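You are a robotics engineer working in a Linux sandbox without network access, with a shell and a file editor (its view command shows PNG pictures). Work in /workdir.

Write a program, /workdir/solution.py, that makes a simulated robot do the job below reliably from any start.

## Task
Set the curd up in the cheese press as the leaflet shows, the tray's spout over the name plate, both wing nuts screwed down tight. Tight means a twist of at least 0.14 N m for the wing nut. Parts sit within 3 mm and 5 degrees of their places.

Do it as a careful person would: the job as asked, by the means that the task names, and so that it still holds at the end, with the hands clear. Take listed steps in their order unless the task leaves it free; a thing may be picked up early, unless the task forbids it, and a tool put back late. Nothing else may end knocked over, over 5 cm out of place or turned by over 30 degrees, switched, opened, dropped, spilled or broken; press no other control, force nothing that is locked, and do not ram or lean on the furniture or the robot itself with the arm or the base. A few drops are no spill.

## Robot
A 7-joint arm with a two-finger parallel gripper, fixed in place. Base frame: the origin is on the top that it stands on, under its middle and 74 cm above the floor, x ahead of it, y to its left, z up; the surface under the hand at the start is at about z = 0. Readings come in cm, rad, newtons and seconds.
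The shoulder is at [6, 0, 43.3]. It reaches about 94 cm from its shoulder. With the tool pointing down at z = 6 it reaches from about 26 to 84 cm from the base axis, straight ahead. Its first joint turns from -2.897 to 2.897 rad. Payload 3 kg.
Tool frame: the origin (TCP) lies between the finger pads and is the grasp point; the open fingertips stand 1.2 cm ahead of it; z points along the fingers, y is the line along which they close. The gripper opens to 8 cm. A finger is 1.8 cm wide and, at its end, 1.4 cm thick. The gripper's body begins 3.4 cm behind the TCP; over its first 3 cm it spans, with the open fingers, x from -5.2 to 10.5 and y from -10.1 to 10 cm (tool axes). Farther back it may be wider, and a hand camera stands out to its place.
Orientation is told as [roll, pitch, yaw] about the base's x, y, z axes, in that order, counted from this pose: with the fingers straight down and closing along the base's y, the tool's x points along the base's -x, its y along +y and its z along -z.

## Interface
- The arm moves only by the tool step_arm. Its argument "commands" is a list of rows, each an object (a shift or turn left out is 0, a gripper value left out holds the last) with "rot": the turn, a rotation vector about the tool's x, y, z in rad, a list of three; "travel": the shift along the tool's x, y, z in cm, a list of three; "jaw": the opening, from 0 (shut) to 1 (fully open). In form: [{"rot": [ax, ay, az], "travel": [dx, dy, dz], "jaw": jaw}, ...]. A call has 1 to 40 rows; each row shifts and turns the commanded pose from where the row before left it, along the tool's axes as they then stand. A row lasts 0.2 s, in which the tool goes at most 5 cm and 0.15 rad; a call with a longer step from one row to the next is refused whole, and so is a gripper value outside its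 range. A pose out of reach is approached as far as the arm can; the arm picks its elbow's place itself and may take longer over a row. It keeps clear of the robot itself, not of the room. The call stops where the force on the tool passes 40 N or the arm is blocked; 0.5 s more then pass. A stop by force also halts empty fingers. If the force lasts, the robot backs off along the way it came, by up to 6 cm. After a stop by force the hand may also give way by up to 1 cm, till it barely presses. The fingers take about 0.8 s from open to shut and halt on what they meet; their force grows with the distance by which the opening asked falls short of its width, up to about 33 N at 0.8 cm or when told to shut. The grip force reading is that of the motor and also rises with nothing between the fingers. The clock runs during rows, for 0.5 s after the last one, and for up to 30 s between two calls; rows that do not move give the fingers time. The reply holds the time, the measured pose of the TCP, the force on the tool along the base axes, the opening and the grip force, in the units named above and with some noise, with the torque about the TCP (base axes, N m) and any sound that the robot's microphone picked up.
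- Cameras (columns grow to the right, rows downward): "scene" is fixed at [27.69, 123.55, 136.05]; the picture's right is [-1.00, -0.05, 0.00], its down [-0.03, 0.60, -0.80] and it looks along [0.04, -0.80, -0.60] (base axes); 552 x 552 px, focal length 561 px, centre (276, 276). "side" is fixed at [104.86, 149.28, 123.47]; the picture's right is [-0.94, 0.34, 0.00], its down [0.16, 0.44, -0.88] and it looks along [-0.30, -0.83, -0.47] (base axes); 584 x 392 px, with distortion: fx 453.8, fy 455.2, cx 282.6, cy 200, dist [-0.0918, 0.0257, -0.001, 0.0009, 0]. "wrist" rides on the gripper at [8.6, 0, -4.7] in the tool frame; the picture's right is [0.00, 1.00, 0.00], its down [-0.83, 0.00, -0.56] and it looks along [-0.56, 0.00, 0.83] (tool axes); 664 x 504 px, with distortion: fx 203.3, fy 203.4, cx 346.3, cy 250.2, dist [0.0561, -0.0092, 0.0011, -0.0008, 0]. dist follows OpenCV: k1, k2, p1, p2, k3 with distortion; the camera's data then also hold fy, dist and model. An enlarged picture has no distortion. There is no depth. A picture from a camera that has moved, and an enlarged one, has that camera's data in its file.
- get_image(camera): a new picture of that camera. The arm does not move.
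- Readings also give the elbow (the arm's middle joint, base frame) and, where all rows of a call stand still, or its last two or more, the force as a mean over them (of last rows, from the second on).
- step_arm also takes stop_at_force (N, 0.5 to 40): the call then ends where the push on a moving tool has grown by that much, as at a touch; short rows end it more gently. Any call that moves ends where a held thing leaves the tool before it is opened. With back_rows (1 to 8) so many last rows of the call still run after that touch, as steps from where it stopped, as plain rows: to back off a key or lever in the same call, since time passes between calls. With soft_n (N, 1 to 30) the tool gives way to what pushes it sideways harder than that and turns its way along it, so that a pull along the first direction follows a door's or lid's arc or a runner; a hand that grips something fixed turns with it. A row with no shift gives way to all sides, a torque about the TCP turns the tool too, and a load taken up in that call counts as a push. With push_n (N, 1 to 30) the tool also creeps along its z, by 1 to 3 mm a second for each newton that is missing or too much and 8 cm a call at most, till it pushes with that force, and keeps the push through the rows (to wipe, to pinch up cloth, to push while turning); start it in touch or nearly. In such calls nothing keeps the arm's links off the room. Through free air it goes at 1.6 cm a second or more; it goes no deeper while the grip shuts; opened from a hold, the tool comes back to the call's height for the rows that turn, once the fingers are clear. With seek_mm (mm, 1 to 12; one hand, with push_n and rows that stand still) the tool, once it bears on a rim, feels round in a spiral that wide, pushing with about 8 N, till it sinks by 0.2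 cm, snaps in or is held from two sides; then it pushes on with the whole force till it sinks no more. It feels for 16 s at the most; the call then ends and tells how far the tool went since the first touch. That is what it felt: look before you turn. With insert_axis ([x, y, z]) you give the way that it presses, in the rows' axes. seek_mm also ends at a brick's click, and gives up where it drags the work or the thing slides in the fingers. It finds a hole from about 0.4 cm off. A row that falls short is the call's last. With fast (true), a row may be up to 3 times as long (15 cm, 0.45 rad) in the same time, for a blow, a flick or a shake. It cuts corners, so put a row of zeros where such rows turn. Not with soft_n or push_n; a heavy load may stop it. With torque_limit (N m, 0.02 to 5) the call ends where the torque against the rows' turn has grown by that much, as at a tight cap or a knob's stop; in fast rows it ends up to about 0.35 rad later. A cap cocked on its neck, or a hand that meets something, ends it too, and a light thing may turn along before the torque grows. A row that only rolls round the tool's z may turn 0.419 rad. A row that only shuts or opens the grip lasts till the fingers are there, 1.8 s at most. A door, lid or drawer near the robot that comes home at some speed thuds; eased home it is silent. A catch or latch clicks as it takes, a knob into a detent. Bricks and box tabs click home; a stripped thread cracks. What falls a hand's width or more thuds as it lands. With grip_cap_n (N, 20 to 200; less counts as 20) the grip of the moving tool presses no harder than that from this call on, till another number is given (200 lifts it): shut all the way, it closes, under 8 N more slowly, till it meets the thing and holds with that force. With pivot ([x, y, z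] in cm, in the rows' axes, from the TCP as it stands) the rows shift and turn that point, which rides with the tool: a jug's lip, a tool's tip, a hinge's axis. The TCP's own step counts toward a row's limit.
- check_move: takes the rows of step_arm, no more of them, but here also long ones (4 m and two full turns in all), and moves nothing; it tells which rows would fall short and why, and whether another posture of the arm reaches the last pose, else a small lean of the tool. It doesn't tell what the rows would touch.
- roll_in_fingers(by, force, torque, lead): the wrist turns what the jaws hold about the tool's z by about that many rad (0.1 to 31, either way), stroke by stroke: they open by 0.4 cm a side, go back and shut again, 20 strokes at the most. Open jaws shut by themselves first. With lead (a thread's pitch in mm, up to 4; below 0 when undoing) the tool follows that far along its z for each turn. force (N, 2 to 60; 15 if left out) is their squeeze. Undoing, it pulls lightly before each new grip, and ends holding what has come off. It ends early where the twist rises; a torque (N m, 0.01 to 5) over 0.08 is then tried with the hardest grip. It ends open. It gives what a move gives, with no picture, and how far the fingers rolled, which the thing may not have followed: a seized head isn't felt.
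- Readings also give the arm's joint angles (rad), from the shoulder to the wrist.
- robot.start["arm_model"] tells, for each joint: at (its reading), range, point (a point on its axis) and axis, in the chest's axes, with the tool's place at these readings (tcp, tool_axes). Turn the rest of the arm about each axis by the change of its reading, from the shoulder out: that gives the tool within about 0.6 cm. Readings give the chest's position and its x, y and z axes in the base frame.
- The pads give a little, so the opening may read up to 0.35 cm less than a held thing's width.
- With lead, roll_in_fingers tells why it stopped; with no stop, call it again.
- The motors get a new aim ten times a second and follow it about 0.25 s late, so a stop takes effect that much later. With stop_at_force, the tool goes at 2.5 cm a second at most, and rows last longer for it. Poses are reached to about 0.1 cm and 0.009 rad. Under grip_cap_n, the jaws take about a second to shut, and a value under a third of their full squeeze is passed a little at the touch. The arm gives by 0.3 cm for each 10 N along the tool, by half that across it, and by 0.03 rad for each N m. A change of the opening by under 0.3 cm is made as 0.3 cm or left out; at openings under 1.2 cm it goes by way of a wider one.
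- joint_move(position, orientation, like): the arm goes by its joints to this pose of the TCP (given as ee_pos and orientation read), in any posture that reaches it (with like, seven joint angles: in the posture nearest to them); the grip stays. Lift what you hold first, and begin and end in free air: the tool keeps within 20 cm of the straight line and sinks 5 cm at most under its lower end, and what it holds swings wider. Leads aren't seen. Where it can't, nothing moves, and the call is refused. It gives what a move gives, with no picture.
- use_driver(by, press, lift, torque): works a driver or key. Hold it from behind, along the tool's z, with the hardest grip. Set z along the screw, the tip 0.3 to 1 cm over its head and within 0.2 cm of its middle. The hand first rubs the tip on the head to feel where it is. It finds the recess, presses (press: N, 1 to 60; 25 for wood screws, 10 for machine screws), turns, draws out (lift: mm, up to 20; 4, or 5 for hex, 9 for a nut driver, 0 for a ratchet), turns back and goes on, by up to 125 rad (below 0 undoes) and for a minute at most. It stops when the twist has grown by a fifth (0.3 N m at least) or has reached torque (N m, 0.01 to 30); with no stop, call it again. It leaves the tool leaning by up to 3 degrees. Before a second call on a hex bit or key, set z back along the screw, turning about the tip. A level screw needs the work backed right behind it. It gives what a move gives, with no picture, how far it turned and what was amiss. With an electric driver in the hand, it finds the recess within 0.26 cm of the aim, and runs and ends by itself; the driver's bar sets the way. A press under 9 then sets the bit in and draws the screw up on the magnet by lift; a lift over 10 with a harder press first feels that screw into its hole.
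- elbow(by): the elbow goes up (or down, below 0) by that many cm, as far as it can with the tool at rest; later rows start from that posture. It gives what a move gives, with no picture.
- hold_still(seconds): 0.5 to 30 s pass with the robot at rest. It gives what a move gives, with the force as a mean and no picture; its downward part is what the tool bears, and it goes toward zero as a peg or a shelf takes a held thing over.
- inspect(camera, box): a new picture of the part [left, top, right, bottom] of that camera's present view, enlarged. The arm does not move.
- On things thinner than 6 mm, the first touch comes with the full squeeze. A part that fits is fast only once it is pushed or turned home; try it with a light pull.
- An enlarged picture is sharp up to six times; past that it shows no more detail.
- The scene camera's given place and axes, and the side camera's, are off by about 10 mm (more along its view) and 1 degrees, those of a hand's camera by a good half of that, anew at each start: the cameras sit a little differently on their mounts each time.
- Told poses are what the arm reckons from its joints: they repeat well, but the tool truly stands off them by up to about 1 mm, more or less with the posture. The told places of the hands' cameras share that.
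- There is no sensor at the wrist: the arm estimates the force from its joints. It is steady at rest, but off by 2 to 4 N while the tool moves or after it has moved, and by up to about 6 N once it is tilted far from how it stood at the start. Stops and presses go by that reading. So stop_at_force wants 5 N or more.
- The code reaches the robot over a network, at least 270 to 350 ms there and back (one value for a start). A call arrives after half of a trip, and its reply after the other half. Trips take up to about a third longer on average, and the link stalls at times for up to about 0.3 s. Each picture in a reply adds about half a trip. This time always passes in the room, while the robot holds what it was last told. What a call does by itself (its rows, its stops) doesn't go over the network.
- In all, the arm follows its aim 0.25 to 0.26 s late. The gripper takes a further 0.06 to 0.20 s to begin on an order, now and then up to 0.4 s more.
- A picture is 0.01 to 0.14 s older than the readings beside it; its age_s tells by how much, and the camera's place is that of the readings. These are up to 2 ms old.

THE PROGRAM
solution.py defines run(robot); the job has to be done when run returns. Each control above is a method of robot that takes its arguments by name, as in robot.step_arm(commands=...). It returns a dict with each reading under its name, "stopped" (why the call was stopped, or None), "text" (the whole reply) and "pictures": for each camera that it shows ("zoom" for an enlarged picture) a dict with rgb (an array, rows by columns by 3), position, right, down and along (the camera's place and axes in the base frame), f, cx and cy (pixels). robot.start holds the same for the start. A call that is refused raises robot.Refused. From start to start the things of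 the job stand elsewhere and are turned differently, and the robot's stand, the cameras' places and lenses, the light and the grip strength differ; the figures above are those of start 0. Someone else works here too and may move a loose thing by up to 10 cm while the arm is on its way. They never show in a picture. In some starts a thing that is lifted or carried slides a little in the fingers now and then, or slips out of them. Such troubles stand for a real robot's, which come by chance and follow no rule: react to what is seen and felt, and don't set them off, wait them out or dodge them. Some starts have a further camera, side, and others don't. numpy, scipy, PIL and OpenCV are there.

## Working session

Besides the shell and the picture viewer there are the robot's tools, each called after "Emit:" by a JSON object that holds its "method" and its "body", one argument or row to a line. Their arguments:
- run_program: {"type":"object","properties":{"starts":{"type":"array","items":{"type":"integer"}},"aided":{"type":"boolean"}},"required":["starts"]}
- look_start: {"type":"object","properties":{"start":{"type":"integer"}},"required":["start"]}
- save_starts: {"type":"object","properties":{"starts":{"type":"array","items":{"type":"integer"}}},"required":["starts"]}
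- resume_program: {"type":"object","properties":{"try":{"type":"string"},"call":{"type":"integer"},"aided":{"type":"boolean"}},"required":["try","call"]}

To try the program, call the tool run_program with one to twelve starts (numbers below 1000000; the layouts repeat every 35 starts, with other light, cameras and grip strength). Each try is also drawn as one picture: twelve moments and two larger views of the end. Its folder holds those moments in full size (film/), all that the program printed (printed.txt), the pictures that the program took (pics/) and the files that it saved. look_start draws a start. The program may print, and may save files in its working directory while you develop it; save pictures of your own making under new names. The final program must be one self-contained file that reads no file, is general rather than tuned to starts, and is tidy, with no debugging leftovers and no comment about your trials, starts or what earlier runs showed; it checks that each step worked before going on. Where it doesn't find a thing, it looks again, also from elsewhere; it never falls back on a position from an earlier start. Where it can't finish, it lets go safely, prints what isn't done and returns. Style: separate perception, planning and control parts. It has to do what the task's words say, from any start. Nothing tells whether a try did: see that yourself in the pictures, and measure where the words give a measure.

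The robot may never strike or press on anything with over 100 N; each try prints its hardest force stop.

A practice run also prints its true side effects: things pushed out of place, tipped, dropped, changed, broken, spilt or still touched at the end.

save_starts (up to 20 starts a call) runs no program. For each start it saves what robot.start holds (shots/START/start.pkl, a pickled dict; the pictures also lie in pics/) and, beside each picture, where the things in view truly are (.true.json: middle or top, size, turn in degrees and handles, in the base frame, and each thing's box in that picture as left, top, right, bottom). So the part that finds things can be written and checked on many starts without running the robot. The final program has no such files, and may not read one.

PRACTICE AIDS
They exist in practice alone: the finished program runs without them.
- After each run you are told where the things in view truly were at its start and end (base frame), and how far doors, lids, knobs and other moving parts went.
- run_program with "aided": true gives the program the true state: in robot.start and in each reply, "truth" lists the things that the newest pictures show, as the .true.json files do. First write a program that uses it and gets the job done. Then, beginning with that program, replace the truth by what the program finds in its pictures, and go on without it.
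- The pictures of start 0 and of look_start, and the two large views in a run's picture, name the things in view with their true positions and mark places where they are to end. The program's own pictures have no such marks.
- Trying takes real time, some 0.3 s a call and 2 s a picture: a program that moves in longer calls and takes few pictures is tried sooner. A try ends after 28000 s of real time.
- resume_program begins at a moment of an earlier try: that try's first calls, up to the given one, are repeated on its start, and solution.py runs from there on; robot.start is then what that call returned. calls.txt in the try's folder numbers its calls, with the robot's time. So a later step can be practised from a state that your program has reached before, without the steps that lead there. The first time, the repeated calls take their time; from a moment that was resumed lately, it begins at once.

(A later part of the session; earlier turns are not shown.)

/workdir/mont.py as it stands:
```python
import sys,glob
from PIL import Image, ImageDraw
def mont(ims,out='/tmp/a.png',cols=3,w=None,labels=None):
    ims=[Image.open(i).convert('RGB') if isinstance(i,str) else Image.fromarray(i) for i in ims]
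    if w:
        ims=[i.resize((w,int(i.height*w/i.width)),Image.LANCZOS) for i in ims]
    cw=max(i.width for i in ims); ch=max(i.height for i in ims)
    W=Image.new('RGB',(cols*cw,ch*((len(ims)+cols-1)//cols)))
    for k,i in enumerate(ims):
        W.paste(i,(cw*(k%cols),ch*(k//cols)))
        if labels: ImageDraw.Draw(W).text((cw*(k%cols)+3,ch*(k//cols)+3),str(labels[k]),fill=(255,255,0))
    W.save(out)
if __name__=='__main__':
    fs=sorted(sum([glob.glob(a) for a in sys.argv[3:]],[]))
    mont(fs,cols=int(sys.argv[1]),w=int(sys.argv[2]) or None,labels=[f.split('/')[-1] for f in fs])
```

```bash
cd /workdir; ls; ls runs; wc -l src/*.py *.py; cat src/a_geometry.py src/b_shapes.py
```

```text
__pycache__
ba.py
dev.py
kin_test.py
meas1.py
meas2.py
meas3.py
meas4.py
meas5.py
mont.py
pics
runs
shots
show.py
solution.py
src
start0
summ.py
tri_f.py
truth.py
xl.py
xl2.py
003_start4
004_start4
005_start4
006_start0
007_start0
  227 src/a_geometry.py
  135 src/b_shapes.py
  115 src/c_view.py
  181 src/e_arm.py
   51 ba.py
   64 dev.py
    7 kin_test.py
   20 meas1.py
   34 meas2.py
   28 meas3.py
   22 meas4.py
   22 meas5.py
   15 mont.py
    6 show.py
   17 solution.py
   24 summ.py
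   23 tri_f.py
   12 truth.py
   49 xl.py
   35 xl2.py
 1087 total
"""Sets the curd up in the cheese press as the leaflet shows.

Lengths are in cm and angles in rad. The file has five parts: geometry, the shapes
of the things, perception, planning and control.
"""
import itertools

import cv2
import numpy as np
from scipy import ndimage
from scipy.spatial import ConvexHull
from scipy.spatial.transform import Rotation

# ======================================================================================
# Geometry
# ======================================================================================

X, Y, Z = np.eye(3)
DEG = np.pi / 180
FINGERS_DOWN = np.diag([-1.0, 1.0, -1.0])


def unit(v):
    v = np.asarray(v, float)
    return v / np.maximum(np.linalg.norm(v, axis=-1, keepdims=True), 1e-12)


def turn(rotvec):
    return cv2.Rodrigues(np.asarray(rotvec, float))[0]


def rotvec(matrix):
    return Rotation.from_matrix(matrix).as_rotvec()


def angle(a, b):
    return float(np.arctan2(np.linalg.norm(np.cross(a, b)), np.dot(a, b)))


def swing(a, b):
    """The smallest rotation that takes direction a to direction b."""
    axis = np.cross(a, b)
    if np.linalg.norm(axis) < 1e-9:
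        axis = np.cross(a, X if abs(a[0]) < 0.9 else Y)
    return turn(unit(axis) * angle(a, b))


def tool_axes(yaw, tilt=0.0):
    """Fingers down, turned by yaw, then tilted about the line along which they close.

    A positive tilt raises the hand's camera.
    """
    return turn(Z * yaw) @ FINGERS_DOWN @ turn(Y * tilt)


class Pose:
    def __init__(self, p=(0.0, 0.0, 0.0), R=None):
        self.p = np.array(p, float)
        self.R = np.eye(3) if R is None else np.array(R, float)

    def __matmul__(self, other):
        return Pose(self.p + self.R @ other.p, self.R @ other.R)

    def __call__(self, points):
        return np.asarray(points, float) @ self.R.T + self.p

    def local(self, points):
        return (np.asarray(points, float) - self.p) @ self.R

    def inv(self):
        return Pose(-self.p @ self.R, self.R.T)

    def shifted(self, by):
        return Pose(self.p + by, self.R)

    def nudged(self, twist):
        """Shifted by twist[:3] and turned about its own origin by twist[3:] (outer axes)."""
        return Pose(self.p + twist[:3], turn(twist[3:]) @ self.R)

    def twist_from(self, other):
        return np.r_[self.p - other.p, rotvec(self.R @ other.R.T)]

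    def towards(self, other, share):
        return self.nudged(share * other.twist_from(self))

    @property
    def axis(self):
        return self.R[:, 2]


class Tube:
    """An upright cylinder, with a bore if one is given."""

    def __init__(self, radius, bottom, top, bore=0.0, at=(0.0, 0.0)):
        self.radius, self.bottom, self.top, self.bore = radius, bottom, top, bore
        self.at = np.array(at, float)
        a = np.linspace(0, 2 * np.pi, 24, endpoint=False)
        rim = self.at + radius * np.c_[np.cos(a), np.sin(a)]
        self.corners = np.vstack([np.c_[rim, np.full(len(a), z)] for z in (bottom, top)])

    def distance(self, points):
        r = np.linalg.norm(points[..., :2] - self.at, axis=-1)
        side = np.maximum(r - self.radius, self.bore - r) if self.bore else r - self.radius
        end = np.maximum(points[..., 2] - self.top, self.bottom - points[..., 2])
        outside = np.hypot(np.maximum(side, 0), np.maximum(end, 0))
        return outside + np.minimum(np.maximum(side, end), 0)

    def hides(self, points, eye, skin):
        ray = eye - points
        dz = np.where(np.abs(ray[:, 2]) < 1e-9, 1e-9, ray[:, 2])
        t0, t1 = (self.bottom + skin - points[:, 2]) / dz, (self.top - skin - points[:, 2]) / dz
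        enter, leave = self._crossing(points, ray, self.radius - skin)
        enter = np.maximum(np.maximum(enter, np.minimum(t0, t1)), 0)
        leave = np.minimum(np.minimum(leave, np.maximum(t0, t1)), 1)
        hidden = enter < leave
        if self.bore:
            bore_in, bore_out = self._crossing(points, ray, self.bore + skin)
            hidden &= (enter < bore_in) | (leave > bore_out)
        return hidden

    def _crossing(self, points, ray, radius):
        q = points[:, :2] - self.at
        a = (ray[:, :2] ** 2).sum(1) + 1e-12
        b = (q * ray[:, :2]).sum(1)
        root = np.sqrt(np.maximum(b * b - a * ((q ** 2).sum(1) - radius ** 2), 0))
        return (-b - root) / a, (-b + root) / a


class Hull:
    """The convex body spanned by some corners."""

    def __init__(self, corners):
        self.corners = np.array(corners, float)
        self.planes = np.unique(ConvexHull(self.corners).equations.round(6), axis=0)

    def distance(self, points):
        return (points @ self.planes[:, :3].T + self.planes[:, 3]).max(-1)

    def hides(self, points, eye, skin):
        height = points @ self.planes[:, :3].T + self.planes[:, 3] + skin
        rate = (eye - points) @ self.planes[:, :3].T
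        rate = np.where(np.abs(rate) < 1e-9, 1e-9, rate)
        t = -height / rate
        enter = np.maximum(np.where(rate < 0, t, 0).max(1), 0)
        return enter < np.minimum(np.where(rate > 0, t, 1).min(1), 1)


def box(xs, ys, zs):
    return Hull(list(itertools.product(xs, ys, zs)))


def loop(corners):
    return list(zip(corners, list(corners[1:]) + [corners[0]]))


def rectangle(half_x, half_y, z):
    return loop([(-half_x, -half_y, z), (half_x, -half_y, z),
                 (half_x, half_y, z), (-half_x, half_y, z)])


class Shape:
    """A thing's solid pieces, and the edges by which a picture shows it.

    lines are pairs of ends; rings are (radius, z, x, y); walls are upright cylinders
    (radius, bottom, top, x, y), whose outline depends on where they are seen from.
    """

    def __init__(self, solids, lines=(), rings=(), walls=(), step=0.2):
        self.solids, self.walls, self.step = solids, walls, step
        points, tangents = [np.zeros((0, 3))], [np.zeros((0, 3))]
        for a, b in np.array(lines, float).reshape(-1, 2, 3):
            shares = self._shares(np.linalg.norm(b - a))
            points.append(a + shares[:, None] * (b - a))
            tangents.append(np.tile(unit(b - a), (len(shares), 1)))
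        for radius, z, x, y in rings:
            a = 2 * np.pi * self._shares(2 * np.pi * radius, least=12)
            points.append(np.c_[x + radius * np.cos(a), y + radius * np.sin(a), z + 0 * a])
            tangents.append(np.c_[-np.sin(a), np.cos(a), 0 * a])
        self.points, self.tangents = np.vstack(points), np.vstack(tangents)
        self.corners = np.vstack([s.corners for s in solids])
        self.middle = (self.corners.min(0) + self.corners.max(0)) / 2
        self.reach = np.linalg.norm(self.corners - self.middle, axis=1).max()

    def _shares(self, length, least=1):
        count = max(least, int(round(length / self.step)))
        return (np.arange(count) + 0.5) / count

    def distance(self, points):
        return np.min([s.distance(points) for s in self.solids], axis=0)

    def hides(self, points, eye, skin=0.015):
        return np.any([s.hides(points, eye, skin) for s in self.solids], axis=0)

    def edges(self, eye):
        """Points along all edges, their directions, and which of them the eye can see."""
        points, tangents = [self.points], [self.tangents]
        for radius, bottom, top, x, y in self.walls:
            toward = eye[:2] - (x, y)
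            spread = np.arccos(min(1.0, radius / max(np.linalg.norm(toward), 1e-6)))
            z = bottom + (top - bottom) * self._shares(top - bottom)
            for a in np.arctan2(toward[1], toward[0]) + np.array([-spread, spread]):
                points.append(np.c_[x + radius * np.cos(a) + 0 * z,
                                    y + radius * np.sin(a) + 0 * z, z])
                tangents.append(np.tile(Z, (len(z), 1)))
        points, tangents = np.vstack(points), np.vstack(tangents)
        return points, tangents, ~self.hides(points, eye)


class Body:
    """A shape at a pose."""

    def __init__(self, shape, pose):
        self.shape, self.pose = shape, pose

    @property
    def middle(self):
        return self.pose(self.shape.middle)

    def distance(self, points):
        return self.shape.distance(self.pose.local(points))

    def hides(self, points, eye, skin=-0.03):
        return self.shape.hides(self.pose.local(points), self.pose.local(eye), skin)

    def lowest(self):
        return self.pose(self.shape.corners)[:, 2].min()


# ======================================================================================
# The shapes of the things. A part's origin is the middle of its underside, z its axis.
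# The press's origin is on the table under its middle, x toward a post, the name plate
# at -y.
# ======================================================================================

SIDES = (-1, 1)
BOARD_TOP, BED_TOP, RAIL_TOP = 1.2, 3.6, 2.0
POST_X, POST_RADIUS, POST_TOP, THREAD_FOOT = 8.5, 0.395, 18.3, 15.4
THREAD_PITCH_MM = 1.25


def round_part(radius, height, bore=0.0, mouth=0.0, step=0.1):
    rings = [(r, z, 0, 0) for r in (radius, mouth) if r for z in (0, height)]
    return Shape([Tube(radius, 0, height, bore)], rings=rings,
                 walls=[(radius, 0, height, 0, 0)], step=step)


def tray_shape():
    out, inner, high, gap, lip, end, low = 5.0, 4.72, 2.2, 0.9, 1.15, 7.4, 1.3
    solids = [box((-out, out), (-out, out), (0, 0.3)), box((-out, out), (inner, out), (0, high)),
              Tube(4.2, 0, 0.6, 3.8), box((-lip, lip), (-end, -out), (0, 0.3))]
    lines = [((-lip, -end, 0.3), (lip, -end, 0.3))]
    for s in SIDES:
        solids += [box((s * inner, s * out), (-out, out), (0, high)),
                   box((s * gap, s * out), (-out, -inner), (0, high)),
                   box((s * gap, s * lip), (-end, -out), (0, low))]
        lines += [((s * w, -out, low), (s * w, -end, low)) for w in (gap, lip)]
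        for w in (out, inner):
            lines += [((0, w, high), (s * w, w, high)), ((s * w, w, high), (s * w, -w, high)),
                      ((s * w, -w, high), (s * gap, -w, high))]
    return Shape(solids, lines, [(3.8, 0.6, 0, 0), (4.2, 0.6, 0, 0)], step=0.25)


def crossbar_shape():
    half, high, boss = 1.2, 1.4, 1.4
    solids = [box((-7.6, 7.6), (-half, half), (0.05, high - 0.05))]
    solids += [Tube(boss, 0, high, 0.46, (s * POST_X, 0)) for s in SIDES]
    lines = [((-7.6, s * half, z), (7.6, s * half, z)) for s in SIDES for z in (0.07, high - 0.07)]
    rings = [(r, z, s * POST_X, 0) for s in SIDES for r in (boss, 0.54) for z in (0, high)]
    return Shape(solids, lines, rings, [(boss, 0, high, s * POST_X, 0) for s in SIDES])


def wing_nut_shape():
    radius, high, half = 0.825, 1.2, 0.178
    wing = [(0.7, 0.2), (1.5, 0.5), (2.1, 1.4), (2.0, 2.1), (1.3, 2.1), (0.7, 1.25)]
    solids, lines = [Tube(radius, 0, high, 0.42)], []
    for s in SIDES:
        solids.append(Hull([(s * x, t * half, z) for x, z in wing for t in SIDES]))
        lines += [((s * a[0], t * half, a[1]), (s * b[0], t * half, b[1]))
                  for a, b in zip(wing, wing[1:]) for t in SIDES]
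        lines += [((s * x, -half, z), (s * x, half, z)) for x, z in wing[1:5]]
    rings = [(r, z, 0, 0) for r in (radius, 0.48) for z in (0, high)]
    return Shape(solids, lines, rings, [(radius, 0, high, 0, 0)], step=0.08)


def press_shape():
    out, inner, rim = 5.7, 5.07, 4.11
    solids = [box((-11, 11), (-6.5, 6.5), (BOARD_TOP, BED_TOP - 0.1))]
    for s in SIDES:
        solids += [box((-out, out), (s * inner, s * out), (BED_TOP - 0.1, rim - 0.1)),
                   box((s * inner, s * out), (-out, out), (BED_TOP - 0.1, rim - 0.1)),
                   Tube(POST_RADIUS, BED_TOP, POST_TOP - 0.1, at=(s * POST_X, 0)),
                   Tube(0.95, BED_TOP, BED_TOP + 0.8, at=(s * POST_X, 0))]
    lines = (rectangle(out, out, rim) + rectangle(5.27, 5.27, rim) + rectangle(out, out, BED_TOP)
             + rectangle(inner, inner, BED_TOP) + rectangle(10.92, 6.42, BED_TOP - 0.08))
    walls = [(POST_RADIUS, BED_TOP + 1.2, POST_TOP - 0.2, s * POST_X, 0) for s in SIDES]
    rings = [(POST_RADIUS, THREAD_FOOT, s * POST_X, 0) for s in SIDES]
    return Shape(solids, lines, rings, walls, step=0.3)


def board_shape():
    solids = [box((-34, 34), (-18, 14), (0, BOARD_TOP)),
              box((14.5, 26.5), (0, 2), (BOARD_TOP, RAIL_TOP))]
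    solids += [Tube(0.36, BOARD_TOP, 2.5, at=(x, 9)) for x in (16, 22)]
    corners = [(-33.95, -17.95), (33.95, -17.95), (33.95, 13.95), (-33.95, 13.95)]
    return Shape(solids, loop([(x, y, BOARD_TOP) for x, y in corners]), step=1.0)


def leaflet_shape():
    """A card that leans back from its foot, the middle of which is the origin."""
    face = [(-21, 0, 0), (21, 0, 0), (21, 9.6, 26.5), (-21, 9.6, 26.5)]
    return Shape([Hull(face + [(-21, 19.3, 0), (21, 19.3, 0)])], loop(face), step=1.0)


TRAY = tray_shape()
CURD = Shape([Tube(2.9, 0.3, 4.5), Tube(2.6, 0, 4.8)], walls=[(2.9, 0.3, 4.5, 0, 0)],
             rings=[(2.9, 0.3, 0, 0), (2.9, 4.5, 0, 0), (2.59, 4.8, 0, 0)])
MOULD = round_part(3.695, 6.6, bore=3.22, mouth=3.35, step=0.25)
FOLLOWER = Shape([Tube(3.08, 0.17, 1.0), Tube(2.9, 0, 1.0), Tube(0.8, 1.0, 3.1)],
                 rings=[(3.08, 0.17, 0, 0), (3.08, 1.0, 0, 0), (0.8, 1.0, 0, 0), (0.6, 3.2, 0, 0)],
                 walls=[(3.08, 0.17, 1.0, 0, 0), (0.8, 1.0, 3.0, 0, 0)], step=0.15)
BLOCK = round_part(1.895, 2.8, bore=0.86, mouth=0.93)
CROSSBAR = crossbar_shape()
SPRING = round_part(0.8, 2.8, step=0.08)
WASHER = round_part(1.2, 0.5, bore=0.44, mouth=0.53, step=0.08)
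WING_NUT = wing_nut_shape()
PRESS = press_shape()
POST_TIP = Shape([Tube(POST_RADIUS, -4.5, -0.13)], rings=[(0.27, 0, 0, 0)],
                 walls=[(POST_RADIUS, -4.5, -0.2, 0, 0)], step=0.06)
BOARD = board_shape()
LEAFLET = leaflet_shape()
TABLE = Shape([box((-300, 300), (-300, 300), (-5, 0))])
ROBOT_STAND = Shape([box((-24, 20), (-20, 20), (6, 10.3)), Tube(11, 10, 50, at=(3, 0))])

FINGERTIP_Z = 1.2


def finger_solids(opening):
    solids = []
    for s in SIDES:
        y = s * opening / 2
        pad = [(x, y + s * d, z) for d in (0, 1.4) for w, z in ((0.89, -0.47), (0.89, 0.95),
                                                                 (0.65, FINGERTIP_Z))
               for x in (-w, w)]
        shank = [(x, y + s * d, z) for w, ds, z in ((0.89, (0.8, 1.4), -0.45),
                                                    (1.05, (1.9, 2.6), -2.3))
                 for x in (-w, w) for d in ds]
        root = box((-1.05, 1.05), (y + s * 1.2, y + s * 2.6), (-3.5, -2.3))
        solids += [Hull(pad), Hull(shank), root]
    return solids


def hand_solids():
    lens = Pose([8.85, 0, -6.35], turn(Y * -34 * DEG))
    return [Hull([(x, y, z) for w, z in ((1.9, -3.4), (2.4, -10.5))
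                  for x in (-w, w) for y in (-10.2, 10.2)]),
            box((-5.25, -2.0), (-1.75, 1.75), (-8.1, -4.4)),
            Hull(lens(list(itertools.product((-1.25, 1.25), repeat=3)))),
            Hull([(x, y, z + d) for x, z in ((2.5, -10), (8, -7))
                  for y in (-0.6, 0.6) for d in (-0.7, 0.7)]),
            Tube(3.3, -10.5, -8.8), Tube(4.6, -27, -10.3),
            box((-2.5, 2.5), (-10, 10), (-15.5, -10.5))]
```

```bash
cd /workdir; cat src/c_view.py src/e_arm.py xl2.py dev.py solution.py show.py
```

```text
# ======================================================================================
# Perception: pictures, and shapes fitted to their edges
# ======================================================================================

CAMERA_IN_TOOL = Pose([8.57, 0.0, -4.63], turn(Y * -34.2 * DEG) @ turn(Z * 90 * DEG))


def camera_pose(picture):
    u, _, vt = np.linalg.svd(np.array([picture[k] for k in ("right", "down", "along")]).T)
    return Pose(picture["position"], u @ vt)


class View:
    """A picture without distortion, and where its camera stood."""

    def __init__(self, picture, tool=None, correction=None, opening=8.0):
        self.f = np.array([picture["f"], picture.get("fy", picture["f"])], float)
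        self.centre = np.array([picture["cx"], picture["cy"]], float) - 0.5
        self.rgb = np.ascontiguousarray(picture["rgb"])
        if "dist" in picture:
            lens = np.array([[self.f[0], 0, self.centre[0]], [0, self.f[1], self.centre[1]],
                             [0, 0, 1]])
            self.rgb = cv2.undistort(self.rgb, lens, np.array(picture["dist"], float))
        self.size = np.array(self.rgb.shape[1::-1])
        self.tool = tool
        self.told = tool @ CAMERA_IN_TOOL if tool else camera_pose(picture)
        self.eye = self.told @ (correction or Pose())
        self.opening = opening
        self._blurred = {}

    def project(self, points, eye=None):
        q = (eye or self.eye).local(points)
        return self.centre + self.f * q[..., :2] / np.maximum(q[..., 2:], 1e-3)

    def ray(self, pixels):
        q = (np.asarray(pixels, float) - self.centre) / self.f
        return unit(np.concatenate([q, np.ones_like(q[..., :1])], -1) @ self.eye.R.T)

    def on_level(self, pixels, z):
        ray = self.ray(pixels)
        return self.eye.p + ray * (z - self.eye.p[2]) / np.minimum(ray[..., 2:], -1e-3)

    def inside(self, pixels, border=3):
        return ((pixels >= border) & (pixels <= self.size - 1 - border)).all(-1)

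    def pixels_per_cm(self, point):
        return self.f[0] / max(self.eye.local(point)[2], 1.0)

    def blurred(self, sigma):
        """Logarithmic brightness and boosted colour, so that edges count alike in shade."""
        sigma = round(sigma * 2) / 2
        if sigma not in self._blurred:
            rgb = cv2.GaussianBlur(self.rgb.astype(np.float32), (0, 0), sigma)
            log = np.log(rgb + 14.0)
            grey = log.mean(-1, keepdims=True)
            self._blurred[sigma] = 0.6 * grey + 1.6 * (log - grey)
        return self._blurred[sigma]


def sample(image, pixels):
    pixels = np.asarray(pixels, np.float32)
    return cv2.remap(image, pixels[..., 0], pixels[..., 1], cv2.INTER_LINEAR,
                     borderMode=cv2.BORDER_REPLICATE)


def nearest_edges(view, pixels, normals, span):
    """Seeks an edge within span pixels along each normal: (offset, trust from 0 to 1)."""
    pitch = max(0.7, span / 8)
    count = int(np.ceil(span / pitch)) + 2
    offsets = pitch * np.arange(-count, count + 1)
    image = view.blurred(max(1.0, 0.8 * pitch))
    across = pixels[:, None] + offsets[None, :, None] * normals[:, None]
    along = (normals[:, ::-1] * (-1, 1))[:, None] * max(2.0, 1.3 * pitch)
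    strips = [sample(image, across + k * along) for k in (-1, 0, 1)]
    profile = sum(strips) / 3
    reach = max(1.0, 0.8 * pitch) / pitch
    slope = np.linalg.norm(profile[:, 2:] - profile[:, :-2], axis=-1) * reach
    skew = np.linalg.norm(strips[2] - strips[0], axis=-1)[:, 1:-1] / np.linalg.norm(
        along, axis=-1) * pitch * reach
    left, mid, right = slope[:, :-2], slope[:, 1:-1], slope[:, 2:]
    offsets = offsets[2:-2]
    trust = mid ** 2 / (mid ** 2 + 0.035 ** 2) / (1 + (skew[:, 1:-1] / (0.45 * mid + 1e-6)) ** 4)
    trust *= (mid >= left) & (mid > right)
    best = (trust * mid ** 0.3 * np.exp(-0.5 * (offsets / (0.7 * span)) ** 2)).argmax(1)
    pick = np.arange(len(pixels)), best
    bend = np.minimum(left[pick] - 2 * mid[pick] + right[pick], -1e-9)
    fine = np.clip(0.5 * (left[pick] - right[pick]) / bend, -0.5, 0.5)
    return offsets[best] + pitch * fine, trust[pick]


class Match:
    """Edge points of a body paired with the edges found beside them in one view."""

    def __init__(self, view, body, span, screens=()):
        points, tangents, seen = body.shape.edges(body.pose.local(view.eye.p))
        world = body.pose(points)
        pixels = view.project(world)
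        ahead = view.project(body.pose(points + 0.01 * tangents)) - pixels
        scale = view.pixels_per_cm(body.middle)
        seen &= view.inside(pixels) & (np.linalg.norm(ahead, axis=1) > 0.002 * scale)
        for screen in screens:
            seen[seen] = ~screen.hides(world[seen], view.eye.p)
        self.view, self.seen, self.points = view, seen, points[seen]
        self.normals = unit(ahead[seen])[:, ::-1] * (-1, 1)
        self.span = max(2.0, span * scale)
        self.offset = self.trust = np.zeros(0)
        if seen.any():
            self.offset, self.trust = nearest_edges(view, pixels[seen], self.normals, self.span)
        self.targets = pixels[seen] + self.offset[:, None] * self.normals

    def misses(self, pose, eye=None):
        pixels = self.view.project(pose(self.points), eye)
        return ((pixels - self.targets) * self.normals).sum(1)


# ======================================================================================
# Planning: what the arm reaches, what it would touch, and which way it goes
# ======================================================================================

FLANGE_BACK, WRIST_OFFSET = 20.7, 8.8
WRIST_SPAN = (27.0, 69.0)


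def spin(axes, angles):
    """Rotation matrices about one axis for many angles."""
    k = np.cross(np.eye(3), axes)
    return (np.eye(3) + np.sin(angles)[:, None, None] * k
            + (1 - np.cos(angles))[:, None, None] * (k @ k))


class Kinematics:
    def __init__(self, start):
        model = start["arm_model"]
        chest = Pose(start["chest position"], np.array(start["chest axes"]).T)
        self.zero = np.array(model["at"])
        self.low, self.high = np.array(model["range"]).T
        self.points = chest(model["point"])
        self.axes = unit(np.array(model["axis"]) @ chest.R.T)
        self.tool = chest @ Pose(model["tcp"], np.array(model["tool_axes"]).T)
        self.shoulder = self.points[0]

    def forward(self, joints):
        """For rows of joint angles: joint points, joint axes, tool places and tool axes."""
        R, t = np.tile(np.eye(3), (len(joints), 1, 1)), np.zeros((len(joints), 3))
        points, axes = [], []
        for i, (point, axis) in enumerate(zip(self.points, self.axes)):
            points.append(R @ point + t)
            axes.append(R @ axis)
            R = R @ spin(axis, joints[:, i] - self.zero[i])
            t = points[-1] - R @ point
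        return np.stack(points, 1), np.stack(axes, 1), R @ self.tool.p + t, R @ self.tool.R

    def polar(self, pose):
        """A tool pose as azimuth, radius, height, roll and two angles of lean."""
        x, y = pose.p[:2] - self.shoulder[:2]
        azimuth = np.arctan2(y, x)
        relative = turn(-Z * azimuth) @ pose.R @ FINGERS_DOWN
        lean = swing(Z, relative[:, 2])
        roll = (rotvec(lean.T @ relative)[2] + 135 * DEG) % (2 * np.pi) - 135 * DEG
        return np.r_[azimuth, np.hypot(x, y), pose.p[2], roll, rotvec(lean)[:2]]

    def from_polar(self, polar):
        azimuth, radius, height, roll = polar[:4]
        radial = turn(Z * azimuth)
        return Pose(np.r_[self.shoulder[:2] + radius * radial[:2, 0], height],
                    radial @ turn(np.r_[polar[4:], 0]) @ turn(Z * roll) @ FINGERS_DOWN)

    def wrist_span(self, pose):
        """How far from the shoulder the wrist stands, with the elbow up."""
        flange = pose.p - FLANGE_BACK * pose.axis - self.shoulder
        inward = -unit(np.r_[flange[:2], 0]) - 0.3 * Z * (pose.axis[:2] @ unit(flange[:2]))
        return np.linalg.norm(flange + WRIST_OFFSET * unit(inward - pose.axis * (inward @ pose.axis)))

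    def within_span(self, pose, least, most):
        """The pose, moved toward or away from the shoulder till the arm reaches it."""
        outward = unit(np.r_[pose.p[:2] - self.shoulder[:2], 0])
        for _ in range(60):
            span = self.wrist_span(pose)
            if least <= span <= most:
                break
            pose = pose.shifted(outward * (0.4 if span < least else -0.4))
        return pose

    def solve(self, poses):
        """Joint angles with the elbow as high as the limits allow, and each one's strain.

        The strain is 0 for an easy pose, about 1 for an awkward one, infinite out of reach.
        """
        places, frames = np.array([p.p for p in poses]), np.array([p.R for p in poses])
        polar = np.array([self.polar(p) for p in poses])
        joints = np.tile([0, 0.3, 0, 2.1, 0, 0.75, 0], (len(poses), 1))
        joints[:, 0], joints[:, 6] = polar[:, 0], -polar[:, 3]
        scale = np.r_[np.ones(3), np.full(3, 25.0)]
        for step in range(30):
            joints = np.clip(joints, self.low + 0.03, self.high - 0.03)
            points, axes, tcp, R = self.forward(joints)
            miss = scale * np.c_[places - tcp, rotvec(frames @ R.transpose(0, 2, 1))]
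            J = (scale * np.concatenate([np.cross(axes, tcp[:, None] - points), axes], 2))
            inverse = J @ np.linalg.inv(J.transpose(0, 2, 1) @ J + 2.0 * np.eye(6))
            wish = self._crowding(joints) * -1.5
            wish[:, 2] -= 0.3 * joints[:, 2]
            wish *= step < 22
            change = wish + np.einsum("nij,nj->ni", inverse, miss - np.einsum("nij,ni->nj", J, wish))
            joints = joints + change / np.maximum(1, np.abs(change).max(1, keepdims=True) / 0.4)
        strain = (np.abs(joints[:, 2] * np.sin(joints[:, 1])) + 0.3 * np.abs(joints[:, 2])
                  + 6 * (self._crowding(joints) ** 2).sum(1)
                  + 3 * np.maximum(joints[:, 3] - 2.8, 0) + 2 * np.maximum(1.0 - joints[:, 3], 0))
        strain[(np.linalg.norm(miss, axis=1) > 0.15) | (joints[:, 3] < 0.68)] = np.inf
        return joints, strain

    def _crowding(self, joints):
        crowding = (np.maximum(joints - (self.high - 0.45), 0)
                    + np.minimum(joints - (self.low + 0.45), 0))
        crowding[:, 3] = 0
        return crowding

    def link_balls(self, joints):
        """Centres of balls, LINK_RADIUS wide, that cover the forearm and wrist."""
        points, axes, _, _ = self.forward(joints)
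        elbow, wrist, side = points[:, 3], points[:, 5], axes[:, 5]
        balls = [wrist + s * (elbow - wrist) + d * side
                 for s in (0, 0.15, 0.3, 0.5, 0.75, 1) for d in (0, 6.5 * (s < 0.6))]
        return np.stack(balls, 1)


LINK_RADIUS = 6.2


def surface_points(solids, spacing):
    points = []
    for solid in solids:
        hull = ConvexHull(solid.corners)
        for a, b, c in hull.points[hull.simplices]:
            n = int(np.ceil(max(np.linalg.norm(e) for e in (b - a, c - b, a - c)) / spacing))
            i, j = np.triu_indices(n + 1)
            points.append(a + np.outer(i / n, b - a) + np.outer(1 - j / n, c - a))
    points = np.vstack(points)
    return points[np.unique((points / spacing).round(), axis=0, return_index=True)[1]]


class Hand:
    """Points on the gripper, for measuring how near it comes to things."""

    def __init__(self):
        self.body = surface_points(hand_solids(), 1.1)
        self.body = np.vstack([self.body] + [s.corners for s in hand_solids()])
        finger = finger_solids(0.0)[3:]
        self.finger = np.vstack([surface_points(finger, 0.45)] + [s.corners for s in finger])

    def fingers(self, opening):
        right = self.finger + Y * opening / 2
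        return np.vstack([right, right * (1, -1, 1)])


def clearance(points, bodies, enough=3.0):
    """The least distance from the points to the bodies, up to enough."""
    least = enough
    for body in bodies:
        local = body.pose.local(points)
        for solid in body.shape.solids:
            near = ((local > solid.corners.min(0) - least)
                    & (local < solid.corners.max(0) + least)).all(1)
            if near.any():
                least = min(least, solid.distance(local[near]).min())
    return least


def straight(start, end, step=1.0, turn_step=0.1):
    """Poses along the straight way from start (left out) to end."""
    twist = end.twist_from(start)
    count = int(np.ceil(max(np.linalg.norm(twist[:3]) / step,
                            np.linalg.norm(twist[3:]) / turn_step, 1e-6)))
    return [start.nudged(twist * (i + 1) / count) for i in range(count)]


def arched(kinematics, start, end, height, step=3.5, turn_step=0.12):
    """Poses that rise from start to a height, go round the shoulder and sink to end."""
    rise = start.shifted(Z * max(0.0, height - start.p[2]))
    sink = end.shifted(Z * max(0.0, height - end.p[2]))
    a, b = kinematics.polar(rise), kinematics.polar(sink)
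    count = int(np.ceil(max(np.linalg.norm((b - a)[:3] * (max(a[1], b[1]), 1, 1)) / step,
                            (abs((b - a)[[0, 3]].sum()) + np.linalg.norm((b - a)[4:])) / turn_step,
                            1e-6)))
    poses = (straight(start, rise, step)
             + [kinematics.from_polar(a + (b - a) * (i + 1) / count) for i in range(count)]
             + straight(sink, end, step))
    spans = kinematics.wrist_span(start), kinematics.wrist_span(end)
    limited = []
    for pose in poses[:-1]:
        room = [0.3 * np.linalg.norm(pose.p - p.p) for p in (start, end)]
        least = min(WRIST_SPAN[0], spans[0] + room[0], spans[1] + room[1])
        most = max(WRIST_SPAN[1], spans[0] - room[0], spans[1] - room[1])
        limited.append(kinematics.within_span(pose, least - 0.1, most + 0.1))
    return limited + [end]

import sys,pickle,glob,time
for f in sorted(glob.glob('/workdir/src/[a-e]_*.py')): exec(compile(open(f).read(),f,'exec'))
np.set_printoptions(precision=2,suppress=True,linewidth=200)
class XX:
    def __init__(s,robot):
        s.r=robot; s.log=[]; s.upd(robot.start)
        s.k=Kinematics(robot.start if 'arm_model' in robot.start else pickle.load(open('/workdir/shots/0/start.pkl','rb')))
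    def upd(s,r):
        s.last=r; s.T=Pose(r['ee_pos'],Rotation.from_euler('xyz',r['orientation']).as_matrix()@FINGERS_DOWN); return r
    def follow(s,poses,still=0,v=False,**k):
        rows=[]; a=s.T
        for p in poses:
            for b in straight(a,p,4.8,.145):
                rows.append(dict(rot=rotvec(a.R.T@b.R).tolist(),travel=a.local(b.p).tolist())); a=b
        rows+=[{}]*still
        for i in range(0,len(rows),40):
            r=s.upd(s.r.step_arm(commands=rows[i:i+40],**k))
            if r['stopped']: break
        print('go',a.p,'err',s.T.twist_from(a)*[1,1,1,100,100,100],(r['stopped'] or '')[:60],r['contact_force'],r['width'],'q',np.array(r['joint angles']))
        if v: print(r['text'])
        return r
    def line(s,T,step=4.5,**k): return s.follow(straight(s.T,T,step,.14),**k)
    def arch(s,T,h=30,**k):
        q,st=s.k.solve([T]); print('   plan',q[0],st, s.k.wrist_span(T)); return s.follow(arched(s.k,s.T,T,h),**k)
    def jaw(s,w,n=1,**k):
        r=s.upd(s.r.step_arm(commands=[dict(jaw=w/8.)]*n,**k)); print('jaw',w,r['width'],r['gripper_force'],r['contact_force'],r['stopped']); return r
    def keep(s,r,name,tag):
        pic=r['pictures'][name]; s.log.append(dict(tag=tag,pic=pic,p=s.T.p,R=s.T.R,width=s.last.get('width'),truth=r.get('truth'),q=s.last['joint angles'])); return pic
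    def img(s,tag,cam='wrist'): return s.keep(s.r.get_image(camera=cam),cam,tag)
    def zoom(s,tag,target,zoom=4,cam='wrist'):
        P=s.r.start['pictures'].get(cam) or pickle.load(open('/workdir/shots/0/start.pkl','rb'))['pictures'][cam]
        v=View(P,s.T if cam=='wrist' else None); u=v.project(np.array(target,float)); W,H=v.size
        w,h=W/zoom,H/zoom; l=np.clip(u[0]-w/2,0,W-w); t=np.clip(u[1]-h/2,0,H-h)
        return s.keep(s.r.inspect(camera=cam,box=[float(l),float(t),float(l+w),float(t+h)]),'zoom',tag)
    def save(s,name='log.pkl'): pickle.dump(s.log,open(name,'wb'))
"""dev tools for measuring shapes"""
import sys,pickle,glob
for f in sorted(glob.glob('/workdir/src/[a-c]_*.py')): exec(compile(open(f).read(),f,'exec'))
from mont import mont
from scipy.optimize import least_squares
np.set_printoptions(precision=3,suppress=True,linewidth=160)
def overlay(view,bodies,crop=True,scale=1,others=(),pad=20,size=480):
    im=np.ascontiguousarray((255*np.clip(view.rgb/255.,0,1)**.7).astype(np.uint8)); U=[]
    for b in bodies:
        P,T,vis=b.shape.edges(b.pose.local(view.eye.p)); W=b.pose(P[vis])
        for o in others: W=W[~o.hides(W,view.eye.p)]
        uv=view.project(W); U.append(uv[view.inside(uv,0)])
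    U=np.vstack(U)
    lo=np.zeros(2);hi=np.array(im.shape[1::-1],float)
    if crop and len(U):
        c=(U.min(0)+U.max(0))/2; h=(U.max(0)-U.min(0)).max()/2+pad; lo=c-h; hi=c+h
    s=size/(hi-lo)[0]
    M=np.array([[s,0,-lo[0]*s],[0,s,-lo[1]*s]]); im=cv2.warpAffine(im,M,(size,int((hi-lo)[1]*s+.5)),flags=cv2.INTER_CUBIC)
    for u in (U-lo)*s: cv2.circle(im,(int(u[0]*16),int(u[1]*16)),16,(255,0,255),-1,cv2.LINE_AA,4)
    return im
_cnt={}
class Frozen:
    """freeze sample counts while differentiating"""
    seq=None; i=0; rec=False
def _shares(self,length,least=1):
    if Frozen.seq is not None and not Frozen.rec:
        c=Frozen.seq[Frozen.i]; Frozen.i+=1
    else:
        c=max(least,int(round(length/self.step)))
        if Frozen.rec: Frozen.seq.append(c)
    return (np.arange(c)+.5)/c
Shape._shares=_shares
def measure(build,x0,free,spans=(.3,.15,.08,.05,.04,.04),verbose=True):
    """build(params)-> list of (view, eye pose, body, screens)"""
    x=dict(x0)
    for span in spans:
        Frozen.seq=[];Frozen.rec=True
        items=build(x); Ms=[]
        for v,eye,b,scr in items:
            v.eye=eye; Ms.append(Match(v,b,span,scr))
        Frozen.rec=False
        def res(d):
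            Frozen.i=0; y=dict(x)
            for k,dd in zip(free,d): y[k]=x[k]+dd
            r=[]
            for (v,eye,b,scr),m in zip(build(y),Ms):
                P=b.shape.edges(b.pose.local(eye.p))[0][m.seen]
                r.append(((v.project(b.pose(P),eye)-m.targets)*m.normals).sum(1))
            return np.concatenate(r)
        tr=np.concatenate([m.trust for m in Ms]); sc=np.concatenate([np.full(len(m.trust),max(.6,m.span/4)) for m in Ms])
        r0=res(np.zeros(len(free))); J=np.array([(res(np.eye(len(free))[k]*1e-3)-r0)/1e-3 for k in range(len(free))]).T
        d=np.zeros(len(free))
        for _ in range(15):
            r=r0+J@d; w=tr/(1+(r/sc)**2)**2
            H=J.T@(w[:,None]*J)+np.eye(len(free))*10; d=-np.linalg.solve(H,J.T@(w*r0))
        for k,dd in zip(free,d): x[k]+=dd
        Frozen.seq=None
    sd=np.sqrt(np.diag(np.linalg.inv(H)))
    if verbose: print('support',round(w.sum()/len(w),2),' '.join(f'{k}={x[k]:.3f}({s:.3f})' for k,s in zip(free,sd)))
    return x
def calof(x,s=''): return Pose([x['tx'+s],x['ty'+s],x['tz'+s]],turn(np.array([x['rx'+s],x['ry'+s],x['rz'+s]])*DEG))
def poseof(x,s=''): return Pose([x['x'+s],x['y'+s],x['z'+s]],turn(np.array([x['a'+s],x['b'+s],0])*DEG)@turn(Z*x['yaw'+s]*DEG))
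def lview(l,cal=None):
    return View(l['pic'],Pose(l['p'],camera_pose(l['pic']).R@CAMERA_IN_TOOL.R.T),cal,l['width'])
import sys; sys.path.insert(0,'/workdir')
from xl2 import *
def run(robot):
    x=XX(robot)
    B=Pose([49.85,1.77,0],turn(Z*-135*DEG))
    nut=B([26,-8.5,1.2]); R=tool_axes(45*DEG)
    x.jaw(4); x.arch(Pose(nut+[0,0,6],R),26); x.zoom('a',nut,5); x.line(Pose(nut+[0,0,6],R))
    x.line(Pose(nut+[0,0,1.45],R),stop_at_force=8); x.zoom('a',nut+[0,0,1],5)
    x.jaw(0); x.line(Pose(nut+[0,0,4],R),step=1); x.zoom('a',x.T.p,5)
    post=B([8.5,0,18.3])
    x.arch(Pose(post+[0,0,2.5],R),24); x.line(Pose(post+[0,0,2.5],R),still=2); x.zoom('a',x.T.p-[0,0,1],5)
    x.line(Pose(post+[0,0,0.5],R),step=.15,stop_at_force=6,v=True); x.zoom('a',x.T.p-[0,0,1],5)
    x.jaw(4); x.zoom('a',x.T.p-[0,0,1],5)
    x.upd(robot.hold_still(seconds=2)); x.zoom('a',x.T.p-[0,0,1],5)
    for i in range(2):
        r=x.upd(robot.roll_in_fingers(by=31,force=20,torque=.18,lead=1.25)); print({k:v for k,v in r.items() if k in('time','ee_pos','width','fingers rolled','strokes','stopped','contact_force','ft_torque')},r['text'][-200:]); x.zoom('a',x.T.p-[0,0,1],5)
    x.save()
import sys,pickle,numpy as np
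from mont import mont
L=pickle.load(open(sys.argv[1],'rb')); tags=sys.argv[4:]
S=[(i,l) for t in tags for i,l in enumerate(L) if l['tag']==t]
g=lambda im:(255*(im/255.)**0.7).astype(np.uint8)
mont([g(l['pic']['rgb']) for i,l in S],cols=int(sys.argv[2]),w=int(sys.argv[3]) or None,labels=[f"{i} {l['tag']}" for i,l in S])
```

```bash
cd /workdir; python3 show.py runs/007_start0/log.pkl 4 400 a; cat runs/007_start0/printed.txt | cut -c1-900; cat runs/007_start0/calls.txt | cut -c1-200
```

```text
jaw 4 4.01 0.1 [-0.1, 0.0, -0.1] None
   plan [-0.5   0.55 -0.    3.07 -0.   -0.48 -1.28] [inf] 20.3874720778528
go [ 25.45 -10.6    7.2 ] err [ 0.06  0.01 -0.03  0.   -0.28  0.06]  [0.3, -1.6, 0.4] 4.01 q [ 0.3   0.55 -0.39  2.78  2.22  0.25 -3.05]
go [ 25.45 -10.6    7.2 ] err [-0.02 -0.03  0.    0.28 -0.   -0.04]  [-0.6, -1.3, 0.4] 4.01 q [ 0.3   0.55 -0.39  2.78  2.21  0.25 -3.05]
go [ 25.45 -10.6    2.65] err [-0.06  0.04 -0.04  0.28  0.    0.16]  [-0.3, 0.3, -0.3] 4.01 q [ 0.34  0.75 -0.39  2.69  2.33  0.37 -3.1 ]
jaw 0 1.61 33.7 [-0.4, 0.4, -1.5] None
go [ 25.45 -10.6    5.2 ] err [ 0.02 -0.06  0.04  0.21 -0.21  0.06]  [0.5, -1.4, -0.8] 1.61 q [ 0.31  0.63 -0.39  2.74  2.27  0.3  -3.08]
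   plan [-0.11  0.01 -0.    2.79 -0.    0.34 -0.9 ] [0.] 29.32242580191556
go [43.84 -4.24 20.8 ] err [ 0.11  0.07 -0.12 -0.21  0.5  -0.04]  [-0.6, -1.0, -0.1] 1.61 q [ 0.86  0.03 -0.96  2.78  0.06  0.35 -0.93]
go [43.84 -4.24 20.8 ] err [-0.02 -0.1  -0.02  0.    0.57 -0.04]  [-0.9, -0.9, -0.4] 1.61 q [ 0.86  0.02 -0.97  2.79  0.04  0.35 -0.92]
go [43.84 -4.24 18.8 ] err [ 0.04  0.11  0.89  0.28 -0.42 -0.04] stopped in row 10: the force on the tool changed by as much  [0.7, 3.1, -5.9] 1.51 q [ 0.84  0.08 -0.9   2.78  0.22  0.31 -1.05]
time: 23.6
ee_pos: [43.88, -4.13, 19.69]
orientation: [-0.001, -0.005, 0.785]
contact_force: [0.7, 3.1, -5.9]
ft_torque: [0.24, -0.02, 0.06]
width: 1.51
gripper_force: 33.0
joint angles: [0.843, 0.082, -0.902, 2.782, 0.222, 0.311, -1.052]
elbow: [16.0, 1.41, 74.4]
joints allow a turn about the tool's z of: [3.84, -2.618]
chest position: [0.01, -0.0, 43.31]
chest axes: [[1.0, 0.0, -0.0001], [0.0, 1.0, 0.0], [0.0001, 0.0, 1.0]]
stopped in row 10: the force on the tool changed by as much as was asked; the commanded pose now lies on the row's line, as far along as the tool got
jaw 4 4.03 0.0 [-0.2, -1.0, 0.0] None
{'stopped': None, 'time': 94.1, 'ee_pos': [43.54, -4.05, 19.66], 'contact_force': [-1.6, 0.3, -0.1], 'ft_torque': [0.11, -0.26, 0.04], 'width': 4.54, 'fingers rolled': 16.057, 'strokes': 6} 229, -1.276, 2.756, 0.649, 0.396, 2.073]
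elbow: [16.1, 7.12, 73.5]
chest position: [0.01, -0.0, 43.31]
chest axes: [[1.0, 0.0, 0.0], [0.0, 1.0, 0.0], [0.0, 0.0, 1.0]]
fingers rolled: 16.057
strokes: 6
{'stopped': None, 'time': 156.7, 'ee_pos': [43.45, -4.12, 19.61], 'contact_force': [-0.7, -0.1, -1.1], 'ft_torque': [0.05, 0.04, 0.0], 'width': 4.51, 'fingers rolled': 12.566, 'strokes': 5} 229, -1.272, 2.756, 0.644, 0.4, 2.072]
elbow: [16.22, 6.99, 73.48]
chest position: [0.01, -0.0, 43.31]
chest axes: [[1.0, 0.0, 0.0], [0.0, 1.0, 0.0], [0.0, 0.0, 1.0]]
fingers rolled: 12.566
strokes: 5
1 1.1 s step_arm
2 6.2 s step_arm
3 6.6 s inspect
4 7.8 s step_arm
5 10.4 s step_arm
6 10.7 s inspect
7 12.3 s step_arm
8 13.7 s step_arm
9 14.1 s inspect
10 18.9 s step_arm
11 20.3 s step_arm
12 20.6 s inspect
13 23.6 s step_arm
14 23.9 s inspect
15 25.5 s step_arm
16 25.8 s inspect
17 28.8 s hold_still
18 29.2 s inspect
19 94.1 s roll_in_fingers
20 94.4 s inspect
21 156.7 s roll_in_fingers
22 157.0 s inspect
```

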